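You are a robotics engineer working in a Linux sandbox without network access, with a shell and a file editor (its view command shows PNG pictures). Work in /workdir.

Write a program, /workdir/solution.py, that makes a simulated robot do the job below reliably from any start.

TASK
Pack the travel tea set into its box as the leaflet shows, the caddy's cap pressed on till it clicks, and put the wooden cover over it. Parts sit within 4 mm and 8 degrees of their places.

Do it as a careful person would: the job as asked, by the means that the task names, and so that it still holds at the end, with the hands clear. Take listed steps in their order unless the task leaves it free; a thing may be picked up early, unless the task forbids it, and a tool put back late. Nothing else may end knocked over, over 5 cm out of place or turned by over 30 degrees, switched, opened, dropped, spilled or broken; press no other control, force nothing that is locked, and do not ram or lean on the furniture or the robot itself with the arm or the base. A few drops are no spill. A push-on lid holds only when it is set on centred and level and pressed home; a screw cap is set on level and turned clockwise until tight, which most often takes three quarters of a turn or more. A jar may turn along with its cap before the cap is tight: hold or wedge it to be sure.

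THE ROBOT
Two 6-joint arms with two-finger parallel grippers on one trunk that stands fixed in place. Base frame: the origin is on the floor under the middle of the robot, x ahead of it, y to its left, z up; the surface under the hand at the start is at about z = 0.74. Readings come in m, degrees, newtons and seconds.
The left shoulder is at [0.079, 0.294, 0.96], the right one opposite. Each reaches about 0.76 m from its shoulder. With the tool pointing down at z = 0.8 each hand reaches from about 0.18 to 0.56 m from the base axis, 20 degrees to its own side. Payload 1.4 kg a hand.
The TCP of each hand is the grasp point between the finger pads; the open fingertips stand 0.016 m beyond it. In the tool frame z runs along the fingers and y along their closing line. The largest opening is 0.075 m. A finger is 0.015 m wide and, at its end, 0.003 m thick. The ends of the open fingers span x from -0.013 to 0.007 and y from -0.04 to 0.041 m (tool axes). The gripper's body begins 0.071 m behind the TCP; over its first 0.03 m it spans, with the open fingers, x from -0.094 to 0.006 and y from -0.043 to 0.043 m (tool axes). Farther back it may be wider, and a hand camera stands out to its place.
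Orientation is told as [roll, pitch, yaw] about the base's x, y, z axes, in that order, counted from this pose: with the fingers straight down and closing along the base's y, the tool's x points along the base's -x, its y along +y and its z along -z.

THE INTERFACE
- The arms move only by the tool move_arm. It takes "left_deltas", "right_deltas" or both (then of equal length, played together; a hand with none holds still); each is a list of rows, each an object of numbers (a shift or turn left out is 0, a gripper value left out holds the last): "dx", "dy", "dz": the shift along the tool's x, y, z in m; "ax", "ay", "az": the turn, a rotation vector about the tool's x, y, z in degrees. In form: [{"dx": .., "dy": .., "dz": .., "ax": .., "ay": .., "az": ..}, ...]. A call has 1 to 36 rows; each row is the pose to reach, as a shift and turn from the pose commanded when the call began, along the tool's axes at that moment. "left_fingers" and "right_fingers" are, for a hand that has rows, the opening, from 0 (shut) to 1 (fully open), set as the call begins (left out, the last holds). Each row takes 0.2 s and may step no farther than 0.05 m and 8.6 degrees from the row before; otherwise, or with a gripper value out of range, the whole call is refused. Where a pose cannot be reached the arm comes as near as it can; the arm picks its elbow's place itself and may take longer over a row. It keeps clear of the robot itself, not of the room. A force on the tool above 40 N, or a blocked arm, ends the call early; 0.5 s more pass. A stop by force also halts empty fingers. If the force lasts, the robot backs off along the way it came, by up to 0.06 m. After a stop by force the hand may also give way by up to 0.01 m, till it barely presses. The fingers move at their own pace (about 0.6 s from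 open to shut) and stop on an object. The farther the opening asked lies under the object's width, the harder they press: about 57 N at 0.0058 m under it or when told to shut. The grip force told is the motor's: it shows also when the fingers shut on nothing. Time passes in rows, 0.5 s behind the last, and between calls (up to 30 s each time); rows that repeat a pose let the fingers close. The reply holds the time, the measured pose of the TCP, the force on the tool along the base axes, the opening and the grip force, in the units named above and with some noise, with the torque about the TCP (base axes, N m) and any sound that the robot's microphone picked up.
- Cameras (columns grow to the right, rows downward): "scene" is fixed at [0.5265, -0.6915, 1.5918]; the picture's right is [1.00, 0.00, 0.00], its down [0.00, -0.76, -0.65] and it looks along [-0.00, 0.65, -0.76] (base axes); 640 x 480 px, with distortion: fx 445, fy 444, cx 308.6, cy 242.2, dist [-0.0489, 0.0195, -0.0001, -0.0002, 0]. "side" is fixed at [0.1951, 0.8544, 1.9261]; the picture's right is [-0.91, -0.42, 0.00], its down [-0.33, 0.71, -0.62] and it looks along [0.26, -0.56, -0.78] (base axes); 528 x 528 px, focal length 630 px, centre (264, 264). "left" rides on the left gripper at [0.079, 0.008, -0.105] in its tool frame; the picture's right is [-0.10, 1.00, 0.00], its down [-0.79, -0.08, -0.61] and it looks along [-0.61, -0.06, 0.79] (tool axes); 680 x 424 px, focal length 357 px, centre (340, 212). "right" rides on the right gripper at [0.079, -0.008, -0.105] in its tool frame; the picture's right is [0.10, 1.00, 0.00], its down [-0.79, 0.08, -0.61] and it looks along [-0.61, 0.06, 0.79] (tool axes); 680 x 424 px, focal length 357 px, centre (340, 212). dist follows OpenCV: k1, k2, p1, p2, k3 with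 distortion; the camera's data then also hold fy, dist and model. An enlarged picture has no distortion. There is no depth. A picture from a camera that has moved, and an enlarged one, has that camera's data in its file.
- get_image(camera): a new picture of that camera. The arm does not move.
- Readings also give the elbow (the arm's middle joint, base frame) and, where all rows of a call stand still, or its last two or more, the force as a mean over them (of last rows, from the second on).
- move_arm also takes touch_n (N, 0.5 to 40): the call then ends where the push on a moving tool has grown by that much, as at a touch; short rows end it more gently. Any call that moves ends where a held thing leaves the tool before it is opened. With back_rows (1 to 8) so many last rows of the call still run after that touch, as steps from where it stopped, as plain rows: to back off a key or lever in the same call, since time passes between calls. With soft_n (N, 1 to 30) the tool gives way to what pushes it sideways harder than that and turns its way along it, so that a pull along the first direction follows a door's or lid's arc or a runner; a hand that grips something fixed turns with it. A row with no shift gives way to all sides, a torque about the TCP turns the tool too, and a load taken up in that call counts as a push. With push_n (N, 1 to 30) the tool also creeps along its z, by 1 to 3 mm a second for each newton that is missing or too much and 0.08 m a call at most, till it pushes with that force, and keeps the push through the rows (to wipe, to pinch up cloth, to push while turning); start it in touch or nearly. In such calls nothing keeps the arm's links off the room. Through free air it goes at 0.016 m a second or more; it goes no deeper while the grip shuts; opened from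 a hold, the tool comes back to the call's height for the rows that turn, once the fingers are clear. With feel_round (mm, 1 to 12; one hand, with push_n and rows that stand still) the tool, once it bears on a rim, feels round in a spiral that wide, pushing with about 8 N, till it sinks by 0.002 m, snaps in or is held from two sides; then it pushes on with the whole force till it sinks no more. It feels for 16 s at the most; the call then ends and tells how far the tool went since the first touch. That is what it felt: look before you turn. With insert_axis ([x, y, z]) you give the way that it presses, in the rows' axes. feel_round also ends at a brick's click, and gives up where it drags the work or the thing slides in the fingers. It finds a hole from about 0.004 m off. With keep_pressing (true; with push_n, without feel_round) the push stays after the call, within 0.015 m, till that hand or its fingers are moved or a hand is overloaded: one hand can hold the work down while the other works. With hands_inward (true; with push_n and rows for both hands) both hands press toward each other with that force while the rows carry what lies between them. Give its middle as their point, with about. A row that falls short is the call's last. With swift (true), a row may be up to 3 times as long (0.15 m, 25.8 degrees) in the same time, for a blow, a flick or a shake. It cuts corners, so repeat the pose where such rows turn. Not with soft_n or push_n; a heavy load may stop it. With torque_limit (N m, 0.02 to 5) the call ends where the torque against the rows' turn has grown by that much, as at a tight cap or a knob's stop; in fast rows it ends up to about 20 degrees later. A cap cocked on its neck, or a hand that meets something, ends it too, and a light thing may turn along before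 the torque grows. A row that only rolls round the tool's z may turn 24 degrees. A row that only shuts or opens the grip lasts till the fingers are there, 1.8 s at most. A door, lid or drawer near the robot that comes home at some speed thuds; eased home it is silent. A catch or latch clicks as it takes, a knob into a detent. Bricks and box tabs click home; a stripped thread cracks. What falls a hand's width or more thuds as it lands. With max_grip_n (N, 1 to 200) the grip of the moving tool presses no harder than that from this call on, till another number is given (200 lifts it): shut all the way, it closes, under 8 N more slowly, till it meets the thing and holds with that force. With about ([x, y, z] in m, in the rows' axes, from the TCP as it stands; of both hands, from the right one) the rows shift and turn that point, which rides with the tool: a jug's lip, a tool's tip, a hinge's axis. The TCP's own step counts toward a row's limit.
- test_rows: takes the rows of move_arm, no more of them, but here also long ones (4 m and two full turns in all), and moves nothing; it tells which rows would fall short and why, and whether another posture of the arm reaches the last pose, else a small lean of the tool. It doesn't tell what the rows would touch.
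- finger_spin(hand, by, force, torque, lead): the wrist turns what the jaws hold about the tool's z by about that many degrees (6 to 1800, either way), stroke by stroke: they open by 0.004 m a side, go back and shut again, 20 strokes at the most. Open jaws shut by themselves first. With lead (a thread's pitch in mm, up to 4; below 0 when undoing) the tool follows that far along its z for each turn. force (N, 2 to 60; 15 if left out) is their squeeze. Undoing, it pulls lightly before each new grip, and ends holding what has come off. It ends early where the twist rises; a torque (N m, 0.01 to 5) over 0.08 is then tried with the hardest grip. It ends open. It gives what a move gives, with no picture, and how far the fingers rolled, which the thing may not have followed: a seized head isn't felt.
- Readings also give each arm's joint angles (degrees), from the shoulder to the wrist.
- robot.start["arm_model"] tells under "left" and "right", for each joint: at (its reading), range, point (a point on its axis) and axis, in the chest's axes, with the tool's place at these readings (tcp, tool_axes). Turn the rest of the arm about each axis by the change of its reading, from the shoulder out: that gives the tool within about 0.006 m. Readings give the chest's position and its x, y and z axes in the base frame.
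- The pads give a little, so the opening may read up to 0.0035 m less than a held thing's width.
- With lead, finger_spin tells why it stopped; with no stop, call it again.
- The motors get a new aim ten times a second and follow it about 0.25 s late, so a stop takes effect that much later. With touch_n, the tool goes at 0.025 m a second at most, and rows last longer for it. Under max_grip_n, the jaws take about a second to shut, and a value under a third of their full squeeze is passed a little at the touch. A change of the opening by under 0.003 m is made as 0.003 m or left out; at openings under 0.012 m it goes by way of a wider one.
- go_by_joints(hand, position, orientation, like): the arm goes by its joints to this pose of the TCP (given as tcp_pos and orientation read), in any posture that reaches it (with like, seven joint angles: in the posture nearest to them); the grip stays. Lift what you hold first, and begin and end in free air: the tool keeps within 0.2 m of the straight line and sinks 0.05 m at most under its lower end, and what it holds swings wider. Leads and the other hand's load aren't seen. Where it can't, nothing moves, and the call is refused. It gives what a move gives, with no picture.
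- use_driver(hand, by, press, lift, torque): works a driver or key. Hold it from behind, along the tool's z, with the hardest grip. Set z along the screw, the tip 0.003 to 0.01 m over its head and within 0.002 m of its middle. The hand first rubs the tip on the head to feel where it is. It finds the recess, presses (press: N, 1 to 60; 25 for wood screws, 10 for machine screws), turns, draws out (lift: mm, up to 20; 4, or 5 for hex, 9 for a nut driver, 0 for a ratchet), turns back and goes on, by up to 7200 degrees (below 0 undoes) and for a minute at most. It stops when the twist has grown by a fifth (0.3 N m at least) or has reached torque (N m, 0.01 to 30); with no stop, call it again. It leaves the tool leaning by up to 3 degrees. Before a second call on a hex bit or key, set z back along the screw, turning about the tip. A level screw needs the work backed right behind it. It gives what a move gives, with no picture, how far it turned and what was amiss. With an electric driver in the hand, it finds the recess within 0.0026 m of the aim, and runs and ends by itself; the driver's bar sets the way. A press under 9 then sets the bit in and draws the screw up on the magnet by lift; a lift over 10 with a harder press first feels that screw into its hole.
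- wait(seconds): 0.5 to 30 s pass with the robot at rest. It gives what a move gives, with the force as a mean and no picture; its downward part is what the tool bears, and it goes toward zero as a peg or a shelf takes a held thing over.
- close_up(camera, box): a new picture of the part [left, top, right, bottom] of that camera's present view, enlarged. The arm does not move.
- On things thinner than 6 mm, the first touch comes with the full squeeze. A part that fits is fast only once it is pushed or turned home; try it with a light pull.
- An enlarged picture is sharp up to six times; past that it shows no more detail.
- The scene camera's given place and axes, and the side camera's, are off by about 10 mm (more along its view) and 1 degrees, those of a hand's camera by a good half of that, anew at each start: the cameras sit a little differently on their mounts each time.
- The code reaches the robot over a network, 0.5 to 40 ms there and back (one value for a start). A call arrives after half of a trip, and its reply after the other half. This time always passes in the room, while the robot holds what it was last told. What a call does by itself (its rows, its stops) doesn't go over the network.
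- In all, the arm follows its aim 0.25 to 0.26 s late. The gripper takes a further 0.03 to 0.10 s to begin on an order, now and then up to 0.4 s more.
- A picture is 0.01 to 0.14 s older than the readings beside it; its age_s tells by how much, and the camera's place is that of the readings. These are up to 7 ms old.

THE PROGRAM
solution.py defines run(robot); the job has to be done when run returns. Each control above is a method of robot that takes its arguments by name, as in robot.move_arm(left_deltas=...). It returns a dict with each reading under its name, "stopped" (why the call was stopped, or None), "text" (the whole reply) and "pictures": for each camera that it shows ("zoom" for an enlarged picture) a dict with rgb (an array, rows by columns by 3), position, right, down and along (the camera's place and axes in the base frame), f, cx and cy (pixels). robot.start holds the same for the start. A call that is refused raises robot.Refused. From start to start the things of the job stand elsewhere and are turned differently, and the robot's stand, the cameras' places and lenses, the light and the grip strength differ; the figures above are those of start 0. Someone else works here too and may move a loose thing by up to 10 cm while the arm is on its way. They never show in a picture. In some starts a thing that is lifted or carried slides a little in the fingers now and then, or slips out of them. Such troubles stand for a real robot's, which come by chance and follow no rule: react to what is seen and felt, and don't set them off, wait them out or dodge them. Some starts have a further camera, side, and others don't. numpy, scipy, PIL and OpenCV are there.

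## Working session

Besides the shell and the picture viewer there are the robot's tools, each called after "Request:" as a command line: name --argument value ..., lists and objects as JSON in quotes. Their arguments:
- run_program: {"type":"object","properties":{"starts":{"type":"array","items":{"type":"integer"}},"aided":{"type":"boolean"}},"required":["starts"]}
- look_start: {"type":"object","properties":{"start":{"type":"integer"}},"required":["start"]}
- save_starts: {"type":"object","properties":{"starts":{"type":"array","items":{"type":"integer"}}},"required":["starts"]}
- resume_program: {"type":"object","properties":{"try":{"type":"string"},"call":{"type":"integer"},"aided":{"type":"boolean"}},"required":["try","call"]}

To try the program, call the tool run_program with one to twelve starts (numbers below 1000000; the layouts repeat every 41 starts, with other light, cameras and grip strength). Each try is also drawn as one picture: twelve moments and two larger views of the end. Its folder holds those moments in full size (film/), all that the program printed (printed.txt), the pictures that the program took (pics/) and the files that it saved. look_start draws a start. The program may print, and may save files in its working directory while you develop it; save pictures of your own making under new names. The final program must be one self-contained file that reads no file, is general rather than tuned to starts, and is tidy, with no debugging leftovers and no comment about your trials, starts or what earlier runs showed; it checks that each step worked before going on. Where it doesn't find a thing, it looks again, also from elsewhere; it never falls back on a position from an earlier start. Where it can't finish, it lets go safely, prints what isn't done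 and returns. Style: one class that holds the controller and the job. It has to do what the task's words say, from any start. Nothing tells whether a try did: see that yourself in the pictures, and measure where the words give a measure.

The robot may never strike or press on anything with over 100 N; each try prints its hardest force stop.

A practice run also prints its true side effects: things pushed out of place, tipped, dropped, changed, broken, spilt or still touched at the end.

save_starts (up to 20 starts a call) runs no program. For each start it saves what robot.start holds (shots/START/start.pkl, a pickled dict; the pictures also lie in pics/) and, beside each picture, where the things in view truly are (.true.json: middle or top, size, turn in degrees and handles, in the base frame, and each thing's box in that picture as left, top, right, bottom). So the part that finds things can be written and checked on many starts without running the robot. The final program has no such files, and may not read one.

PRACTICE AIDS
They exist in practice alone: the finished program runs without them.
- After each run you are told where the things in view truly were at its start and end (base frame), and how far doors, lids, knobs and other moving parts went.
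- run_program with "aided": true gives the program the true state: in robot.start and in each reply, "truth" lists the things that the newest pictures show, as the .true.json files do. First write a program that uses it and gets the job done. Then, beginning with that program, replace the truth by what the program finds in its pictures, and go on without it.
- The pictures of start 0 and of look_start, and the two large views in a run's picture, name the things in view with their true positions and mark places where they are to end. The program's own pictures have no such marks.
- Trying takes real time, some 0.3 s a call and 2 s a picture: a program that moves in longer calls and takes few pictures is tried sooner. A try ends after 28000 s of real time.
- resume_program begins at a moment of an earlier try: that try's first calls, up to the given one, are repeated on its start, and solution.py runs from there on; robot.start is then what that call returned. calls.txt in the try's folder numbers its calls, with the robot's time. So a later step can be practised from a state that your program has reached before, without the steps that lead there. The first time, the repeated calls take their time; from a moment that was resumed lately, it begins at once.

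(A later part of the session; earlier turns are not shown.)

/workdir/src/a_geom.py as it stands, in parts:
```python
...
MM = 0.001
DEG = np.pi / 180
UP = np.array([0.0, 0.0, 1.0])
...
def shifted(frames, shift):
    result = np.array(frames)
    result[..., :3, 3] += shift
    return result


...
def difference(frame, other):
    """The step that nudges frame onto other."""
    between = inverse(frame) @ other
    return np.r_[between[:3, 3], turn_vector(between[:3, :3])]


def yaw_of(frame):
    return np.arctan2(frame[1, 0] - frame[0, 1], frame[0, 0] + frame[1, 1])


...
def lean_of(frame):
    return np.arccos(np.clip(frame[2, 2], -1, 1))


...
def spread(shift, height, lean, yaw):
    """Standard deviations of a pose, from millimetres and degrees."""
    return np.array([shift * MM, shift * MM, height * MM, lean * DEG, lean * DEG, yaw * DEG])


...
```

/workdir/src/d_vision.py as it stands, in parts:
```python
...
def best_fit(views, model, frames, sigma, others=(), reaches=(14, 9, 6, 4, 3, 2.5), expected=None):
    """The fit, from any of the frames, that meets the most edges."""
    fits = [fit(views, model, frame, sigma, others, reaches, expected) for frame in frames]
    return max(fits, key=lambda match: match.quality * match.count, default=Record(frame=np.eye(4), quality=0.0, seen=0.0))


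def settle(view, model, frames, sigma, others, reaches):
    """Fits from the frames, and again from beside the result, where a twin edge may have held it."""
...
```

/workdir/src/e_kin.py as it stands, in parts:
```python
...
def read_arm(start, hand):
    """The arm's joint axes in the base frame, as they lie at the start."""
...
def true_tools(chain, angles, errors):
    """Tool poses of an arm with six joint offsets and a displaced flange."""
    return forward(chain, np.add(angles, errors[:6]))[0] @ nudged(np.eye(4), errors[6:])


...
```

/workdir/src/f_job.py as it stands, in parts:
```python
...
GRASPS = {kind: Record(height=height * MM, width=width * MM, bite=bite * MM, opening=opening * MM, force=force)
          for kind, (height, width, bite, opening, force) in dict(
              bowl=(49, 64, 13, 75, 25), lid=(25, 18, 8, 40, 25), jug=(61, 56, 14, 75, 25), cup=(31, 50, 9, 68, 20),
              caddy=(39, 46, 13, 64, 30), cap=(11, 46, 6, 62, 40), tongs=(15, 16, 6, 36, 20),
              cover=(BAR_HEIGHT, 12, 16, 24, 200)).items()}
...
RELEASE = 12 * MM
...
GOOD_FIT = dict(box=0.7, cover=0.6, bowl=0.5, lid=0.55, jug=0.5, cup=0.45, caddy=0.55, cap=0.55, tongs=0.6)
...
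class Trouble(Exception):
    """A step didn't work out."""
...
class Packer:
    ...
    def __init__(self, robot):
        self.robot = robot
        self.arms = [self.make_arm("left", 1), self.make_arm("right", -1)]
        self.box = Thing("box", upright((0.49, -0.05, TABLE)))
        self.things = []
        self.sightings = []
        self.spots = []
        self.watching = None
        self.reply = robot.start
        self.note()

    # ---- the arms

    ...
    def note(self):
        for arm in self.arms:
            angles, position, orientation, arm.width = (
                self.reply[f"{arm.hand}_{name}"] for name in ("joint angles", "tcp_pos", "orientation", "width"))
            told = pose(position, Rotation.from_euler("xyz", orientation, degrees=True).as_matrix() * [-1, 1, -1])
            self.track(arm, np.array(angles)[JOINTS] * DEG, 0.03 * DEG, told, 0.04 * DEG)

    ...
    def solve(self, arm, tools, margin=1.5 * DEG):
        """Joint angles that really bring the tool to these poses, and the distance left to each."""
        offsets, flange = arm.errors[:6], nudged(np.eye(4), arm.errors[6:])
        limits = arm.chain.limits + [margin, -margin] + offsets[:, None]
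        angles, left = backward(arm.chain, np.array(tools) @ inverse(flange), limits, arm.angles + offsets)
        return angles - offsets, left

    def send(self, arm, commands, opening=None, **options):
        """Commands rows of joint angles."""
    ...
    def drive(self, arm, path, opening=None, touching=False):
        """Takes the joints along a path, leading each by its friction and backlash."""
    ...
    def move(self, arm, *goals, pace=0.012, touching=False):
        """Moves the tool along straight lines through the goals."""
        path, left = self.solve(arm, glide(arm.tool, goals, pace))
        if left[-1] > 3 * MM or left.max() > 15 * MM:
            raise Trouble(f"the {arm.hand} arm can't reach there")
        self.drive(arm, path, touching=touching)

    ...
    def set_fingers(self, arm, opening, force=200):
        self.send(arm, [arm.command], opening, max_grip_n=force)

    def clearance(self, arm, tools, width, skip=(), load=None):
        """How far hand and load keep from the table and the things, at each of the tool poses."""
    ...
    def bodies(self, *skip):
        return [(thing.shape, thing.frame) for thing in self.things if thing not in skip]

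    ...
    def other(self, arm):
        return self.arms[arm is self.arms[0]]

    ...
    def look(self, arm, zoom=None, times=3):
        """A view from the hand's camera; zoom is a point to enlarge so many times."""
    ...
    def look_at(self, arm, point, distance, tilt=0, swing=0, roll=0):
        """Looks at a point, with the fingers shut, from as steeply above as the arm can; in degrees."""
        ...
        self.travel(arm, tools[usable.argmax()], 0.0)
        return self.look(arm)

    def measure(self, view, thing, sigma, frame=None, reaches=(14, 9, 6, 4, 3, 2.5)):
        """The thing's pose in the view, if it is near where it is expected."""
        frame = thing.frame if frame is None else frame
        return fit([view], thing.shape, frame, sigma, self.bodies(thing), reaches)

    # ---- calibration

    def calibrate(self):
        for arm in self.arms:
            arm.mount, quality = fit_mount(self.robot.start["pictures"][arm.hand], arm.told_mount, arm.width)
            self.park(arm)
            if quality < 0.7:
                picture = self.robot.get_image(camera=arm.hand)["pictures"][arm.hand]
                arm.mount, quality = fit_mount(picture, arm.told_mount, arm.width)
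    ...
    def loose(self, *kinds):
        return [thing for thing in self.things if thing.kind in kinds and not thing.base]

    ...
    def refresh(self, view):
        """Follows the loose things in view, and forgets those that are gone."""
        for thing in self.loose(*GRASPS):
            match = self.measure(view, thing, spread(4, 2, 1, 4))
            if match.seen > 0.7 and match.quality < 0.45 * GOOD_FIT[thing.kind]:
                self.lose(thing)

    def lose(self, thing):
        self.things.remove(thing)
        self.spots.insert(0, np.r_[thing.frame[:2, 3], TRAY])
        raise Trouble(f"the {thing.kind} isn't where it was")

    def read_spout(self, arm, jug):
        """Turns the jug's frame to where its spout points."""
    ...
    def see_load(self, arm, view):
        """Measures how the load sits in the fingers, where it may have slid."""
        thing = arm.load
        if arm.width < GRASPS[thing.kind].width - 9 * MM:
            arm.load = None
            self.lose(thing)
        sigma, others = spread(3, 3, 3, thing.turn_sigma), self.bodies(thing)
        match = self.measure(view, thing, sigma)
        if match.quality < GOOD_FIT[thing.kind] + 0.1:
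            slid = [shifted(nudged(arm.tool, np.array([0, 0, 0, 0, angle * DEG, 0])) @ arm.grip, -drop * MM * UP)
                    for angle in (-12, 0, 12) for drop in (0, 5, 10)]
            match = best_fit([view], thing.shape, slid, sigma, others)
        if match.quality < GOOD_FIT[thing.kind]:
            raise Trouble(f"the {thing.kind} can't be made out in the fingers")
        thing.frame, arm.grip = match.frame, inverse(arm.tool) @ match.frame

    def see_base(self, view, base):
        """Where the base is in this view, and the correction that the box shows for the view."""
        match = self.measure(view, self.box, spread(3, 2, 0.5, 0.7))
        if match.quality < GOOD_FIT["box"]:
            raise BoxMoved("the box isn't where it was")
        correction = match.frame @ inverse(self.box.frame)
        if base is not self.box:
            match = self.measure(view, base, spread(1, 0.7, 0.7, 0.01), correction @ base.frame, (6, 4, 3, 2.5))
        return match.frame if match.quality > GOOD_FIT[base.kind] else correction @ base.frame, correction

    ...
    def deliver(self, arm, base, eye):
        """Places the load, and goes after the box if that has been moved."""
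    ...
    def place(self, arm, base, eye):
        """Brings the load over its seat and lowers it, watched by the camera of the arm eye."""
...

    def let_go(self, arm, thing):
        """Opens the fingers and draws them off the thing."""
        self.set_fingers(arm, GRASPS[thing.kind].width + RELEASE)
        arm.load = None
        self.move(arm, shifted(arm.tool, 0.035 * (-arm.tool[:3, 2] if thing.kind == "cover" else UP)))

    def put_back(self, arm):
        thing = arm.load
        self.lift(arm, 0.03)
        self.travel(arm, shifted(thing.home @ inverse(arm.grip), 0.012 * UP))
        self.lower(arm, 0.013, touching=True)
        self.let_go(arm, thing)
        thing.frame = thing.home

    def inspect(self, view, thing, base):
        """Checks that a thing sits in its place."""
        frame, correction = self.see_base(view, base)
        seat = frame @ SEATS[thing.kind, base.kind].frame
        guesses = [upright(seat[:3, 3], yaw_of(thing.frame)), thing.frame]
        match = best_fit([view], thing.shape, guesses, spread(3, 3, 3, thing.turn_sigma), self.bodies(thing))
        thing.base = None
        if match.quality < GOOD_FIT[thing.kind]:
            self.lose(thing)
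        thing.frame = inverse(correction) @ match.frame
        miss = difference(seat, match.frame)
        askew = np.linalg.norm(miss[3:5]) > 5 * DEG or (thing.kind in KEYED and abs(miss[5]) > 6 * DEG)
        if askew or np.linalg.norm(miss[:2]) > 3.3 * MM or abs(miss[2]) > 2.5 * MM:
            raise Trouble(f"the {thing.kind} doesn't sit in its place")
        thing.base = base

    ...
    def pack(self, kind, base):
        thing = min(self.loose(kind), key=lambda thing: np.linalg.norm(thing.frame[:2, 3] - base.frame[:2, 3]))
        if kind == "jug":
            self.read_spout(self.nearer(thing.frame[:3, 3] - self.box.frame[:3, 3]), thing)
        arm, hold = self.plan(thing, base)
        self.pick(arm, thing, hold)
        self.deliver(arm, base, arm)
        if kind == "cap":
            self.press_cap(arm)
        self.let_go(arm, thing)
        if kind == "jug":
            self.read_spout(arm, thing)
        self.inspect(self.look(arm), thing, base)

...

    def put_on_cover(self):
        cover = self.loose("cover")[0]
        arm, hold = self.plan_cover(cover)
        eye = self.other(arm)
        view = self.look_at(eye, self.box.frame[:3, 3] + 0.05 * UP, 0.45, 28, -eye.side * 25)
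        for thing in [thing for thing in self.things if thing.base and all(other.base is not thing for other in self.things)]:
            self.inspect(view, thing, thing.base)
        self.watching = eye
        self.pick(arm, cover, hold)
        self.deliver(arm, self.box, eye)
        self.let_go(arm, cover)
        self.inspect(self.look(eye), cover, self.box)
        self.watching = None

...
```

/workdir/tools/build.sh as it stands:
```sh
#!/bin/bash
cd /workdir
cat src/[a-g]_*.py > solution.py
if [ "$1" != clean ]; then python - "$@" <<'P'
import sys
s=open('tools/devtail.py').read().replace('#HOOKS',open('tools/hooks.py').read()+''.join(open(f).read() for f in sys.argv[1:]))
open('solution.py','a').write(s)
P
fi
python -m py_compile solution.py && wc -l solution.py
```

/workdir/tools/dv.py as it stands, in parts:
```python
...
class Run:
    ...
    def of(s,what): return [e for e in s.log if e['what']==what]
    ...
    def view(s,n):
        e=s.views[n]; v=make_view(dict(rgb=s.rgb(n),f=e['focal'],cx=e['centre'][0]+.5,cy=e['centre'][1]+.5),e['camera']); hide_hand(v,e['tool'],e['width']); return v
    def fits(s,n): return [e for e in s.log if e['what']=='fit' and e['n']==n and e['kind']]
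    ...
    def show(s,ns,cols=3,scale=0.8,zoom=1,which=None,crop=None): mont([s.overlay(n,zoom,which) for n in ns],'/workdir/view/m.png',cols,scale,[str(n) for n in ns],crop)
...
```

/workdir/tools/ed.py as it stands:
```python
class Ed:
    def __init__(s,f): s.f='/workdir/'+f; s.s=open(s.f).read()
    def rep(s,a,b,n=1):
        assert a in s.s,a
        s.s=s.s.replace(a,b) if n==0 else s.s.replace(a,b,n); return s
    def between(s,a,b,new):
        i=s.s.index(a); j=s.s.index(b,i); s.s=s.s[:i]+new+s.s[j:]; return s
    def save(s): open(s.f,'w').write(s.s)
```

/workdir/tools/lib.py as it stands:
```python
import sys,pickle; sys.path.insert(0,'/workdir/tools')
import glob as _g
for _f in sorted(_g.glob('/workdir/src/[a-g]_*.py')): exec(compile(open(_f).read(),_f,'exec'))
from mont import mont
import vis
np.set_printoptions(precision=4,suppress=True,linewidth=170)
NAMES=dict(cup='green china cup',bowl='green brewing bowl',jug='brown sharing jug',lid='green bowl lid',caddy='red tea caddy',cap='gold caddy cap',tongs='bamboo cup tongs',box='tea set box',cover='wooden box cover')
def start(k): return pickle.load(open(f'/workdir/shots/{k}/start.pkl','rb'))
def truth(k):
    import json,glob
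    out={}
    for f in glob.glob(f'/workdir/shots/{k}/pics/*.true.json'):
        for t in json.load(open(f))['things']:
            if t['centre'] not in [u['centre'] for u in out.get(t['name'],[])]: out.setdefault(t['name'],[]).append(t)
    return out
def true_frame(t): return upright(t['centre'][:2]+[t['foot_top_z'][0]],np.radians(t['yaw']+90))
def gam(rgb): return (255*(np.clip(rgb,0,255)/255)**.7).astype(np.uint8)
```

```bash
cd /workdir; PYTHONPATH=tools python - <<'P'
from ed import Ed
e=Ed('src/f_job.py')
e.between('    def measure(','    # ---- calibration','''    def measure(self, view, thing, sigma, *guesses, reaches=(14, 9, 6, 4, 3, 2.5)):
        """The thing's pose in the view, if it is near where it is expected or near a guess."""
        return settle(view, thing.shape, guesses or [thing.frame], sigma, self.bodies(thing), reaches)

''')
e.rep('correction @ base.frame, (6, 4, 3, 2.5))','correction @ base.frame, reaches=(6, 4, 3, 2.5))')
e.rep('''        sigma, others = spread(3, 3, 3, thing.turn_sigma), self.bodies(thing)
''','''        sigma = spread(3, 3, 3, thing.turn_sigma)
''')
e.rep('match = best_fit([view], thing.shape, slid, sigma, others)','match = self.measure(view, thing, sigma, thing.frame, *slid)')
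e.rep('''match = best_fit([view], thing.shape, guesses, spread(3, 3, 3, thing.turn_sigma), self.bodies(thing))''','''match = self.measure(view, thing, spread(3, 3, 3, thing.turn_sigma), *guesses)''')
e.rep('''        """Follows the loose things in view, and forgets those that are gone."""
        for thing in self.loose(*GRASPS):
            match = self.measure(view, thing, spread(4, 2, 1, 4))
            if match.seen > 0.7 and match.quality < 0.45 * GOOD_FIT[thing.kind]:
                self.lose(thing)
''','''        """Forgets a loose thing near the camera that has gone from its place."""
        for thing in self.loose(*GRASPS):
            if np.linalg.norm(thing.frame[:3, 3] - view.camera[:3, 3]) < 0.33:
                match = self.measure(view, thing, spread(4, 2, 1, 4))
                if match.seen > 0.7 and match.quality < 0.45 * GOOD_FIT[thing.kind]:
                    self.lose(thing)
''')
e.rep('''            self.note()
            arm.command = rows''','''            self.note()
            self.clicked |= any(sound in self.reply.get("heard", "") for sound in ("snap", "click"))
            arm.command = rows''')
e.rep('''        self.watching = None
        self.reply''','''        self.watching = None
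        self.clicked = False
        self.reply''')
e.between('    def let_go(','    def put_back(','''    def let_go(self, arm, thing):
        arm.load = None
        self.set_fingers(arm, GRASPS[thing.kind].width + RELEASE)
        self.withdraw(arm)

    def withdraw(self, arm):
        """Draws the fingers off a thing: upward, or backward where they lie one over the other."""
        self.move(arm, shifted(arm.tool, 0.035 * (-arm.tool[:3, 2] if abs(arm.tool[2, 1]) > 0.45 else UP)))

''')
e.between('        self.deliver(arm, base, arm)','    def put_on_cover','''        self.clicked = False
        self.deliver(arm, base, arm)
        if kind == "cap":
            self.press_cap(arm)
            thing.base = base
            self.let_go(arm, thing)
        else:
            self.let_go(arm, thing)
            if kind == "jug":
                self.read_spout(arm, thing)
            self.inspect(self.look(arm), thing, base)

    def press_cap(self, arm):
        """Presses harder and harder till the cap clicks, then eases off."""
        start = arm.tool
        for depth in np.arange(18, 75, 8) * MM:
            if not self.clicked:
                self.drive(arm, self.solve(arm, [shifted(start, -depth * UP)] * 2)[0], touching=True)
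        self.send(arm, [arm.angles + arm.sag] * 2)
        if not self.clicked:
            raise Trouble("the cap doesn't click")

''')
e.rep('''            arm.load = None

    def recover''','''            arm.load = None
            if self.clearance(arm, [arm.tool], 0)[0] < 5 * MM:
                self.withdraw(arm)

    def recover''')
e.rep('''        for thing in [thing for thing in self.things if thing.base and all(other.base is not thing for other in self.things)]:
            self.inspect(view, thing, thing.base)
''','')
e.rep('view = self.look_at(eye, self.box','self.look_at(eye, self.box')
e.save()
P
cat > /tmp/res.py <<'P'
RESUME = ('012_start0', 257)
P
tools/build.sh /tmp/res.py; sed -n '255,259p' runs/012_start0/calls.txt | cut -c1-120
```

```text
1472 solution.py
255 433.4 s move_arm
256 435.5 s move_arm
257 435.5 s get_image
258 440.4 s move_arm
259 440.4 s get_image
```

Request:
resume_program --try "012_start0" --call 257 --aided true

```text
start 0: the program crashed; ended at 605 s after 88 calls; force stops 0; side effects: none; picture: runs/013_start0/film.png
truly, at the start (base frame, m): tea set box middle [0.509, -0.011, 0.756], turned -88.0 degrees; green brewing bowl middle [0.556, -0.405, 0.769], turned 0.0 degrees; green bowl lid middle [0.552, 0.3, 0.758], turned 7.0 degrees; brown sharing jug middle [0.537, 0.391, 0.775], turned -83.0 degrees; green china cup middle [0.559, 0.209, 0.76], turned 7.0 degrees; green china cup middle [0.448, 0.379, 0.76], turned 7.0 degrees; green china cup middle [0.457, 0.289, 0.76], turned 7.0 degrees; green china cup middle [0.469, 0.2, 0.76], turned 7.0 degrees; red tea caddy middle [0.55, -0.223, 0.774], turned 0.0 degrees; bamboo cup tongs middle [0.465, -0.315, 0.752], turned -86.0 degrees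; wooden box cover middle [0.757, -0.048, 0.801], turned -93.0 degrees; gold caddy cap middle [0.552, -0.31, 0.752], turned 0.0 degrees; cream tea tray middle [0.516, 0.296, 0.747], turned -83.0 degrees; cream tea tray middle [0.52, -0.315, 0.747], turned -90.0 degrees; striped towel middle [0.534, -0.581, 0.755], its own corners [[0.664, -0.546, 0.741], [0.413, -0.479, 0.741], [0.416, -0.686, 0.741], [0.668, -0.673, 0.744]], 34% lying open
truly, at the end (base frame, m): tea set box middle [0.519, 0.096, 0.756], turned -94.0 degrees; green brewing bowl middle [0.562, 0.171, 0.777], turned 45.0 degrees; green bowl lid middle [0.563, 0.171, 0.81], turned -22.0 degrees; brown sharing jug middle [0.557, 0.092, 0.783], turned -94.0 degrees; green china cup middle [0.482, 0.179, 0.778], turned -19.0 degrees; green china cup middle [0.483, 0.179, 0.798], turned -44.0 degrees; green china cup middle [0.483, 0.179, 0.788], turned -24.0 degrees; green china cup middle [0.482, 0.18, 0.768], turned -4.0 degrees; red tea caddy middle [0.554, 0.01, 0.782], turned 1.0 degrees; bamboo cup tongs middle [0.472, -0.244, 0.752], turned -88.0 degrees; wooden box cover middle [0.757, -0.048, 0.801], turned -93.0 degrees; gold caddy cap middle [0.554, 0.01, 0.811], turned 12.0 degrees; cream tea tray middle [0.52, -0.315, 0.747], turned -90.0 degrees; cream tea tray middle [0.531, 0.371, 0.747], turned -93.0 degrees; striped towel middle [0.534, -0.581, 0.755], its own corners [[0.664, -0.546, 0.741], [0.413, -0.479, 0.741], [0.416, -0.686, 0.741], [0.668, -0.673, 0.744]], 34% lying open; green t-shirt middle [0.576, 0.636, 0.741], its own corners (two of the hem, then the upper outer ends) [[0.735, 0.687, 0.754], [0.733, 0.591, 0.748], [0.629, 0.541, 0.75], [0.633, 0.716, 0.716]], the middle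 of its top edge [0.758, 0.64, 0.742], 24% lying open
gain, as the right arm fell short.
[336] step tongs
[344] picked tongs right tilt 26 w 14.4 calls 8 [ 0.   1.2  2.2 -0.7  1.3 -0.5]
   [345] !! stopped in row 9 (right hand): the held thing left the tool; the commanded pose is now the measured one ['stopped in row 9 (right hand): the held thing left the tool; the commanded pose is now the measured one']
[345] placed calls 1
real 306 cpu 21 sim 605.3 calls 345
Traceback (most recent call last):
  File "solution.py", line 1467, in run
    try: p.run()
         ~~~~~^^
  File "solution.py", line 1370, in run
    self.work()
    ~~~~~~~~~^^
  File "solution.py", line 1364, in work
    self.persist(self.advance, 5, self.recover)
    ~~~~~~~~~~~~^^^^^^^^^^^^^^^^^^^^^^^^^^^^^^^
  File "solution.py", line 1356, in persist
    return step()
  File "solution.py", line 1405, in advance
    super().advance()
    ~~~~~~~~~~~~~~~^^
  File "solution.py", line 1336, in advance
    self.pack(kind, base)
    ~~~~~~~~~^^^^^^^^^^^^
  File "solution.py", line 1297, in pack
    self.deliver(arm, base, arm)
    ~~~~~~~~~~~~^^^^^^^^^^^^^^^^
  File "solution.py", line 1193, in deliver
    self.place(arm, base, eye)
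    ~~~~~~~~~~^^^^^^^^^^^^^^^^
  File "solution.py", line 1445, in _place
    try: Packer.place(self, arm, base, eye)
         ~~~~~~~~~~~~^^^^^^^^^^^^^^^^^^^^^^
  File "solution.py", line 1205, in place
    self.travel(arm, shifted(base.frame @ spot, above * UP) @ inverse(arm.grip))
    ~~~~~~~~~~~^^^^^^^^^^^^^^^^^^^^^^^^^^^^^^^^^^^^^^^^^^^^^^^^^^^^^^^^^^^^^^^^^
  File "solution.py", line 831, in travel
    self.drive(arm, self.route(arm, goal, max(arm.width, opening or 0)), opening)
    ~~~~~~~~~~^^^^^^^^^^^^^^^^^^^^^^^^^^^^^^^^^^^^^^^^^^^^^^^^^^^^^^^^^^^^^^^^^^^
  File "solution.py", line 1413, in drive
    try: return super().drive(arm, path, *a, **k)
                ~~~~~~~~~~~~~^^^^^^^^^^^^^^^^^^^^
  File "solution.py", line 788, in drive
    self.send(arm, commands + commands[-1:], opening)
    ~~~~~~~~~^^^^^^^^^^^^^^^^^^^^^^^^^^^^^^^^^^^^^^^^
  File "solution.py", line 775, in send
    raise Trouble(f"the {arm.hand} arm stopped: {self.reply['stopped']}")
<run_path>.Trouble: the right arm stopped: stopped in row 9 (right hand): the held thing left the tool; the commanded pose is now the measured one
```

```bash
cd /workdir; cut -c1-220 runs/013_start0/printed.txt | head -50; cd tools; python - <<'P'
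from dv import *
R=Run('013_start0')
last=None
for e in R.of('call'):
    o=e['out']; T={t['name']:t for t in o.get('truth') or []}
    b=T.get('tea set box',{}).get('centre'); t=T.get('bamboo cup tongs',{}).get('centre')
    if e['name']=='move_arm': print(e['n'],*[o.get(k) for k in('right_tcp_pos','right_force','right_width')],o.get('heard',''),end=' | ')
    else: print(e['n'],b,t)
P
```

```text
[257] step cap
[265] picked cap right tilt 22 w 45.2 calls 8 [ 0.2 -0.1  1.2 -0.3  0.6 -0.4]
[276] placed calls 11
   [277] !! None ['heard: snap']
[280] step tongs
[288] picked tongs right tilt 14 w 14.4 calls 8 [ 0.1  0.7  2.6  1.1  0.8 -0.3]
[299] placed calls 11
[302] inspect tongs [ 3.9 -3.3  2.2  3.9 -2.  -1.4]
Trying again, as the tongs doesn't sit in its place.
[304] step tongs
Trying again, as the tongs can't be made out in the fingers.
[319] step tongs
[327] picked tongs right tilt 14 w 14.4 calls 8 [-0.3 -0.2  2.6  1.5  2.  -0.8]
[328] placed calls 1
Trying again, as the right arm fell short.
Trying again, as the right arm fell short.
[336] step tongs
[344] picked tongs right tilt 26 w 14.4 calls 8 [ 0.   1.2  2.2 -0.7  1.3 -0.5]
   [345] !! stopped in row 9 (right hand): the held thing left the tool; the commanded pose is now the measured one ['stopped in row 9 (right hand): the held thing left the tool; the commanded pose is now the measured on
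[345] placed calls 1
real 306 cpu 21 sim 605.3 calls 345
Traceback (most recent call last):
  File "solution.py", line 1467, in run
    try: p.run()
         ~~~~~^^
  File "solution.py", line 1370, in run
    self.work()
    ~~~~~~~~~^^
  File "solution.py", line 1364, in work
    self.persist(self.advance, 5, self.recover)
    ~~~~~~~~~~~~^^^^^^^^^^^^^^^^^^^^^^^^^^^^^^^
  File "solution.py", line 1356, in persist
    return step()
  File "solution.py", line 1405, in advance
    super().advance()
    ~~~~~~~~~~~~~~~^^
  File "solution.py", line 1336, in advance
    self.pack(kind, base)
    ~~~~~~~~~^^^^^^^^^^^^
  File "solution.py", line 1297, in pack
    self.deliver(arm, base, arm)
    ~~~~~~~~~~~~^^^^^^^^^^^^^^^^
  File "solution.py", line 1193, in deliver
    self.place(arm, base, eye)
    ~~~~~~~~~~^^^^^^^^^^^^^^^^
  File "solution.py", line 1445, in _place
258 [0.5483, -0.3114, 0.8424] [-0.7, -0.8, 0.6] 0.0616  | 259 [0.509, -0.011, 0.756] [0.465, -0.315, 0.752]
260 [0.5484, -0.3093, 0.7824] [-0.6, -0.3, 2.1] 0.0616  | 261 [0.509, -0.011, 0.756] [0.465, -0.315, 0.752]
262 [0.5468, -0.3077, 0.761] [-0.6, -1.0, 1.1] 0.0616  | 263 [0.5474, -0.3074, 0.7601] [-2.3, 0.1, 2.1] 0.0452  | 264 [0.5455, -0.308, 0.777] [-0.1, 0.0, -1.7] 0.0452  | 265 [0.509, -0.011, 0.756] [0.465, -0.315, 0.752]
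266 [0.547, -0.094, 0.8506] [-6.3, -3.6, -0.9] 0.0452  | 267 [0.509, -0.011, 0.756] [0.465, -0.315, 0.752]
268 [0.5475, -0.0941, 0.8327] [0.5, -0.4, 1.6] 0.0452  | 269 [0.509, -0.011, 0.756] [0.465, -0.315, 0.752]
270 [0.5474, -0.0951, 0.8321] [-0.1, -0.1, 1.8] 0.0452  | 271 [0.509, -0.011, 0.756] [0.465, -0.315, 0.752]
272 [0.5461, -0.0958, 0.8309] [-0.7, 0.1, 2.0] 0.0452  | 273 [0.509, -0.011, 0.756] [0.465, -0.315, 0.752]
274 [0.5462, -0.096, 0.8232] [-0.1, -0.4, 1.8] 0.0452  | 275 [0.5466, -0.0959, 0.8206] [3.5, 1.3, 4.6] 0.0452  | 276 [0.509, -0.011, 0.756] [0.465, -0.315, 0.752]
277 [0.5493, -0.0948, 0.8187] [2.3, 1.1, 8.8] 0.0452 snap | 278 [0.5492, -0.0946, 0.8198] [-4.3, -0.4, 0.1] 0.0452  | 279 [0.5494, -0.0944, 0.8202] [-3.6, -1.0, 0.1] 0.058  | 280 [0.5487, -0.0953, 0.8512] [0.3, -0.1, -2.1] 0.058  | 281 [0.4647, -0.3228, 0.842] [-1.6, -0.4, 1.6] 0.036  | 282 [0.509, -0.011, 0.756] [0.465, -0.315, 0.752]
283 [0.4665, -0.3229, 0.7851] [0.8, 0.3, 2.1] 0.036  | 284 [0.509, -0.011, 0.756] [0.465, -0.315, 0.752]
285 [0.4664, -0.3232, 0.7685] [0.9, -0.5, 1.5] 0.036  | 286 [0.4637, -0.3236, 0.7653] [-3.1, 1.3, 1.7] 0.0144  | 287 [0.4633, -0.323, 0.7845] [1.5, 0.5, -1.1] 0.0144  | 288 [0.509, -0.011, 0.756] [0.464, -0.315, 0.771]
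289 [0.465, -0.055, 0.8168] [-4.1, -3.5, 0.9] 0.0144  | 290 [0.509, -0.011, 0.756] [0.465, -0.048, 0.802]
291 [0.4665, -0.0569, 0.8144] [-0.1, 1.1, 1.8] 0.0144  | 292 [0.509, -0.011, 0.756] [0.465, -0.048, 0.8]
293 [0.4663, -0.0629, 0.8151] [-1.4, 0.3, 1.3] 0.0144  | 294 [0.509, -0.011, 0.756] [0.465, -0.054, 0.8]
295 [0.4669, -0.0671, 0.8158] [1.5, 1.3, 1.5] 0.0144  | 296 [0.509, -0.011, 0.756] [0.466, -0.058, 0.801]
297 [0.4678, -0.0661, 0.8079] [0.6, 0.2, 0.5] 0.0144  | 298 [0.4685, -0.0652, 0.8061] [-0.3, -0.1, 1.8] 0.0144  | 299 [0.509, -0.011, 0.756] [0.468, -0.057, 0.791]
300 [0.4685, -0.0654, 0.806] [0.0, 0.3, 1.2] 0.0276  | 301 [0.4678, -0.0666, 0.839] [-0.2, 0.1, -2.1] 0.0276  | 302 [0.509, -0.011, 0.756] [0.466, -0.057, 0.779]
303 [0.3882, -0.0794, 0.9537] [2.9, 1.7, 0.1] 0.0  | 304 [0.509, -0.011, 0.756] [0.466, -0.057, 0.779]
305 [0.4692, -0.06, 0.8435] [-4.4, -1.5, 0.1] 0.036  | 306 [0.509, -0.011, 0.756] [0.466, -0.057, 0.779]
307 [0.4699, -0.0599, 0.8079] [2.9, 1.0, 1.1] 0.036  | 308 [0.509, -0.011, 0.756] [0.466, -0.057, 0.779]
309 [0.4694, -0.0617, 0.7954] [-0.4, -0.2, 2.6] 0.036  | 310 [0.468, -0.0624, 0.7922] [-4.1, -3.6, 0.5] 0.0144  | 311 [0.4679, -0.0633, 0.8102] [-1.8, -0.7, -1.5] 0.0144  | 312 [0.509, -0.011, 0.756] [0.467, -0.057, 0.797]
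313 [0.4678, -0.0642, 0.8386] [-0.1, 0.2, -2.3] 0.0144  | 314 [0.4657, -0.3238, 0.7796] [-0.8, 0.2, 1.1] 0.0144  | 315 [0.4656, -0.3232, 0.7685] [-0.7, -0.1, 3.2] 0.0144  | 316 [0.4661, -0.3231, 0.7665] [-0.5, 0.2, 1.9] 0.0276  | 317 [0.4665, -0.3227, 0.8013] [4.8, 0.3, -2.5] 0.0276  | 318 [0.3871, -0.0803, 0.9504] [-2.4, -1.5, -0.9] 0.0  | 319 [0.509, -0.011, 0.756] [0.466, -0.317, 0.752]
320 [0.4644, -0.322, 0.8429] [-3.5, 1.5, -0.2] 0.036  | 321 [0.509, -0.011, 0.756] [0.466, -0.317, 0.752]
322 [0.4673, -0.3241, 0.785] [0.5, 0.5, 1.4] 0.036  | 323 [0.509, -0.011, 0.756] [0.466, -0.317, 0.752]
324 [0.4658, -0.324, 0.7669] [-0.8, 0.9, 1.9] 0.036  | 325 [0.4636, -0.3236, 0.7649] [-6.4, 0.0, 2.5] 0.0144  | 326 [0.4626, -0.3233, 0.7839] [0.5, -0.3, -2.5] 0.0144  | 327 [0.509, -0.011, 0.756] [0.463, -0.317, 0.771]
328 [0.4598, -0.0843, 0.8174] [-4.5, -7.9, 1.1] 0.0144  | 329 [0.4635, -0.0638, 0.8418] [1.4, 0.3, -1.0] 0.0144  | 330 [0.4654, -0.0606, 0.8796] [1.1, -0.3, -2.2] 0.0144  | 331 [0.4681, -0.3097, 0.779] [-2.1, 1.3, 1.3] 0.0144  | 332 [0.4688, -0.3096, 0.7678] [-1.8, -1.1, 3.1] 0.0144  | 333 [0.4682, -0.3092, 0.7665] [-1.7, 0.4, 2.8] 0.0284  | 334 [0.4668, -0.3104, 0.8002] [0.7, 0.5, -2.3] 0.0284  | 335 [0.3904, -0.0865, 0.9536] [-3.2, -3.4, -2.3] 0.0  | 336 [0.519, 0.096, 0.756] [0.47, -0.304, 0.752]
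337 [0.4643, -0.3207, 0.8397] [-2.1, 1.4, 0.6] 0.036  | 338 [0.519, 0.096, 0.756] [0.47, -0.304, 0.752]
339 [0.4707, -0.3166, 0.7854] [-0.4, -0.5, 0.9] 0.036  | 340 [0.519, 0.096, 0.756] [0.47, -0.304, 0.752]
341 [0.4706, -0.3112, 0.7668] [-0.6, -0.3, 1.0] 0.036  | 342 [0.4686, -0.3108, 0.7641] [-3.1, 1.0, 1.7] 0.0144  | 343 [0.4681, -0.3108, 0.7814] [0.6, -0.7, -1.5] 0.0144  | 344 [0.519, 0.096, 0.756] [0.469, -0.304, 0.769]
345 [0.4722, -0.1881, 0.8018] [-2.9, 0.3, -0.8] 0.0  | 
```

View /workdir/runs/013_start0/film.png

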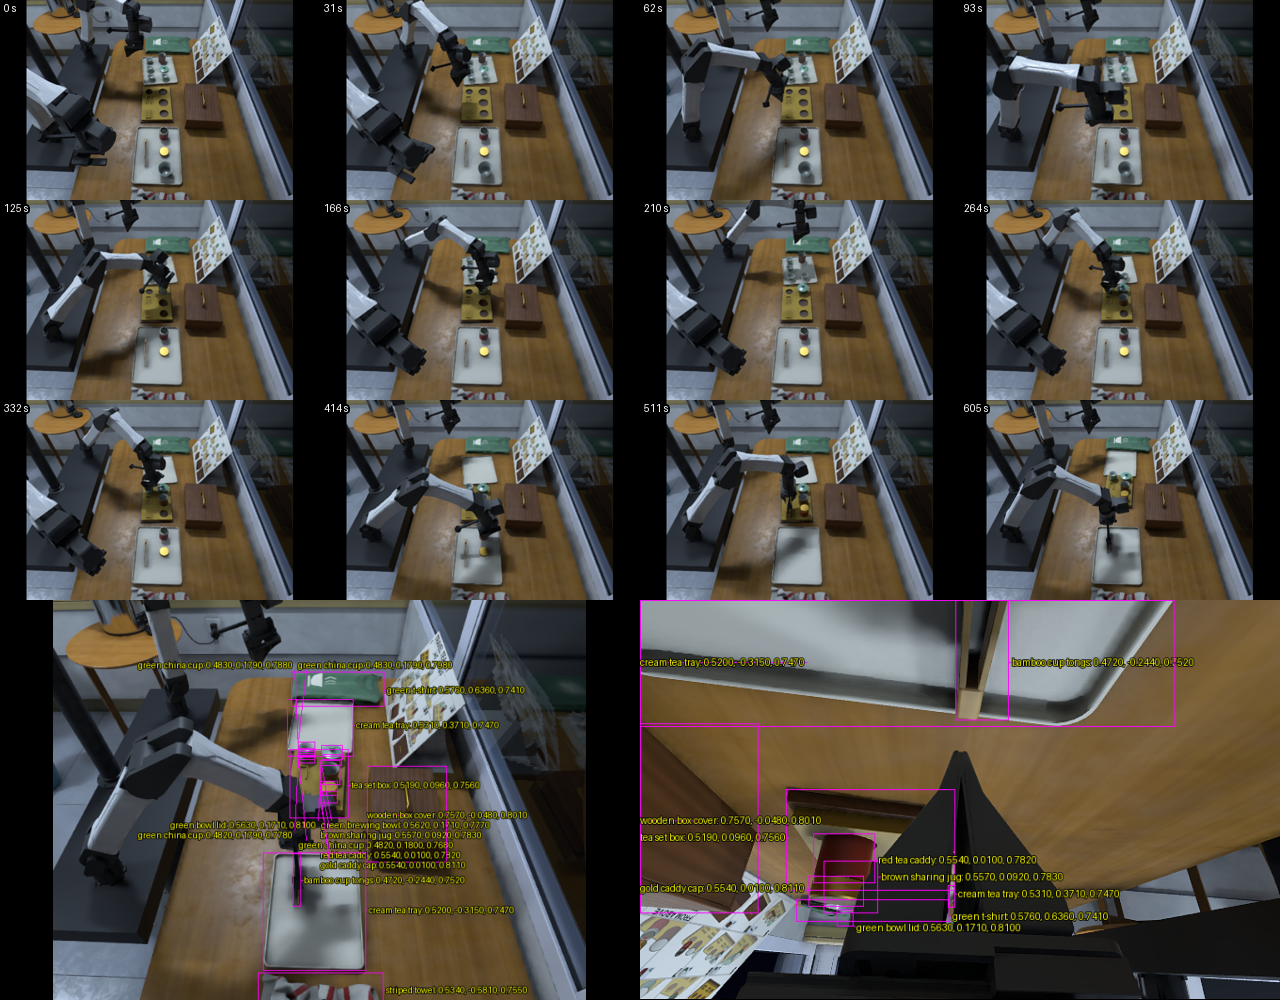

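```bash
cd /workdir/tools; python - <<'P'
from dv import *
R=Run('013_start0')
cs=[e['n'] for e in R.of('call') if e['name'] in('get_image','close_up')]
print(len(cs),len(glob.glob(R.dir+'/pics/*.png')),sorted(os.listdir(R.dir+'/pics'))[:6])
for n in R.views:
    if n>280:
        e=R.views[n]; t=[f for k,f in e['things'] if k=='tongs']
        print(n,e['load'],'box',(e['box'][:3,3]/MM).round(1),round(yaw_of(e['box'])/DEG,1),'tongs',(t[0][:3,3]/MM).round(1),round(lean_of(t[0])/DEG,1),' '.join(f"{f['kind']}:{f['match']['quality']:.2f}/{f['match']['seen']:.2f}/{(difference(f['start'],f['match']['frame'])/U).round(1)}" for f in R.fits(n)[:4:3]))
d=[d for d in R.of('drive') if d['n']==328][0]; a=R.arms['right']; ch=read_arm(R.start,'right')
print((true_tools(ch,d['path'],a.errors)[:,:3,3]/MM).round(0).tolist())
R.show([284,288,290,292,296,299,302,312,327],3,0.9)
P
```

```text
29 30 ['295_right.json', '295_right.png', '297_right.json', '297_right.png', '299_right.json', '299_right.png']
282 None box [506.8   1.5 740. ] 3.8 tongs [ 469.6 -306.5  744. ] 0.0 tongs:0.90/0.62/[-0.3 -1.3 -0.2  0.  -0.3 -0.3] tongs:0.90/0.62/[-0.3 -1.2 -0.3  0.  -0.5 -0.3]
284 None box [506.8   1.5 740. ] 3.8 tongs [ 469.5 -307.7  743.7] 0.0 tongs:0.98/0.71/[-0.  -0.2 -0.4 -0.2  0.4  0.2]
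288 tongs box [506.8   1.5 740. ] 3.8 tongs [ 468.3 -308.1  762.5] 0.2 tongs:0.97/0.39/[ 0.   1.1  0.5  1.2  1.  -0.3]
290 tongs box [506.8   1.5 740. ] 3.8 tongs [463.5 -38.2 795.4] 0.3 tongs:0.65/0.45/[ 2.5  0.8  1.8  1.6  0.9 -0.4] tongs:0.65/0.45/[ 2.5  0.8  1.8  1.6  0.9 -0.4]
292 tongs box [506.8   1.5 740. ] 3.8 tongs [463.2 -37.1 776.9] 0.3 tongs:0.77/0.53/[-0.7  5.7 -3.3 -0.2  0.9 -0.2] box:0.85/0.33/[-0.9  0.2 -0.3 -0.1  0.  -0. ]
294 tongs box [506.8   1.5 740. ] 3.8 tongs [462.6 -37.4 774.9] 0.8 tongs:0.74/0.58/[ 0.   2.8 -0.6 -1.1 -0.3  0.1] box:0.83/0.34/[-0.9  0.1 -0.1  0.1  0.  -0.1]
296 tongs box [506.8   1.5 740. ] 3.8 tongs [463.2 -37.7 775.5] 0.4 tongs:0.75/0.60/[ 0.1  0.4 -0.4  0.1 -0.2 -0.1] box:0.77/0.33/[-1.3  0.2 -0.2  0.1  0.1 -0. ]
299 tongs box [506.8   1.5 740. ] 3.8 tongs [465.1 -36.2 765.1] 0.7 tongs:0.71/0.62/[-0.   0.4  0.4 -0.6  0.4  0. ] box:0.89/0.29/[-1.2  0.5 -0.3  0.1 -0.   0. ]
302 None box [506.8   1.5 740. ] 3.8 tongs [465.1 -35.8 765.6] 0.1 box:0.91/0.39/[-0.8  0.7  0.5  0.  -0.  -0. ] tongs:0.85/0.76/[ 3.8 -4.   2.6  4.  -1.8 -1.3]
304 None box [506.8   1.5 740. ] 3.8 tongs [467.4 -40.5 767.9] 4.3 box:0.72/0.78/[-0.  -0.6  0.1  0.1 -0.2  0.2] box:0.23/0.73/[-0.8 -1.6 -7.6 -1.7 -8.1 -3.9]
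306 None box [506.9   0.9 740. ] 4.0 tongs [467.4 -40.5 767.9] 4.3 tongs:0.72/0.72/[-0.6  0.2 -0.3  0.6 -0.4  0. ] tongs:0.77/0.74/[-0.6 -0.6  0.5  0.6 -0.2  0.1]
308 None box [506.9   0.9 740. ] 4.0 tongs [466.8 -41.2 768.3] 4.9 tongs:0.75/0.71/[-0.4 -4.9  0.5 -2.7 -0.6  0. ]
312 tongs box [506.9   0.9 740. ] 4.0 tongs [465.7 -46.4 787.1] 0.3 tongs:0.49/0.53/[ 0.5  2.1 -5.9  5.  -1.1  0.8] tongs:0.49/0.53/[ 0.5  2.1 -5.9  5.  -1.1  0.8]
319 None box [506.9   0.9 740. ] 4.0 tongs [ 469.6 -306.5  744. ] 0.0 box:0.74/0.76/[ 0.1 -0.2 -0.4  0.1 -0.1  0. ] box:0.31/0.70/[ 5.3 -3.   4.6 -0.5 -0.7  5.5]
321 None box [507.    0.7 740. ] 4.0 tongs [ 469.6 -306.5  744. ] 0.0 tongs:0.90/0.61/[ 0.  -2.9 -0.8  0.1 -0.5  0.1] tongs:0.90/0.61/[ 0.1 -2.6 -1.   0.  -0.9  0.1]
323 None box [507.    0.7 740. ] 4.0 tongs [ 470.  -309.1  743. ] 0.0 tongs:0.99/0.74/[ 0.2 -0.3  0.1 -0.2 -0.   0.2]
327 tongs box [507.    0.7 740. ] 4.0 tongs [ 467.3 -309.   762.3] 0.1 tongs:0.94/0.38/[-0.3  0.3  0.3  1.5  2.3 -0.5]
336 None box [507.    0.7 740. ] 4.0 tongs [ 469.6 -306.5  744. ] 0.0 box:0.17/0.75/[ 3.6 -4.9  6.1  4.5 -4.3  1.2] box:0.19/0.99/[-1.5 -7.9 10.5 -0.8  6.4  3.1]
338 None box [513.7 107.9 740. ] -2.4 tongs [ 469.6 -306.5  744. ] 0.0 tongs:1.00/0.46/[4.6 4.2 1.8 0.8 0.1 0.6] tongs:0.98/0.49/[4.5 3.  2.3 1.3 0.2 0.6]
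340 None box [513.7 107.9 740. ] -2.4 tongs [ 473.8 -303.   746.3] 0.0 tongs:0.97/0.67/[ 1.   5.7 -1.9 -1.   1.5  0.4]
344 tongs box [513.7 107.9 740. ] -2.4 tongs [ 472.9 -297.3  761.5] 0.3 tongs:0.81/0.51/[-0.2  2.2 -1.3 -0.1  1.7 -0.5]
[[468.0, -312.0, 795.0], [468.0, -308.0, 795.0], [468.0, -301.0, 796.0], [467.0, -290.0, 797.0], [467.0, -267.0, 799.0], [467.0, -239.0, 801.0], [466.0, -211.0, 803.0], [466.0, -183.0, 805.0], [465.0, -155.0, 807.0], [465.0, -127.0, 809.0], [464.0, -99.0, 811.0], [464.0, -71.0, 813.0], [464.0, -55.0, 814.0], [464.0, -48.0, 815.0], [463.0, -44.0, 815.0], [463.0, -42.0, 815.0]]
```

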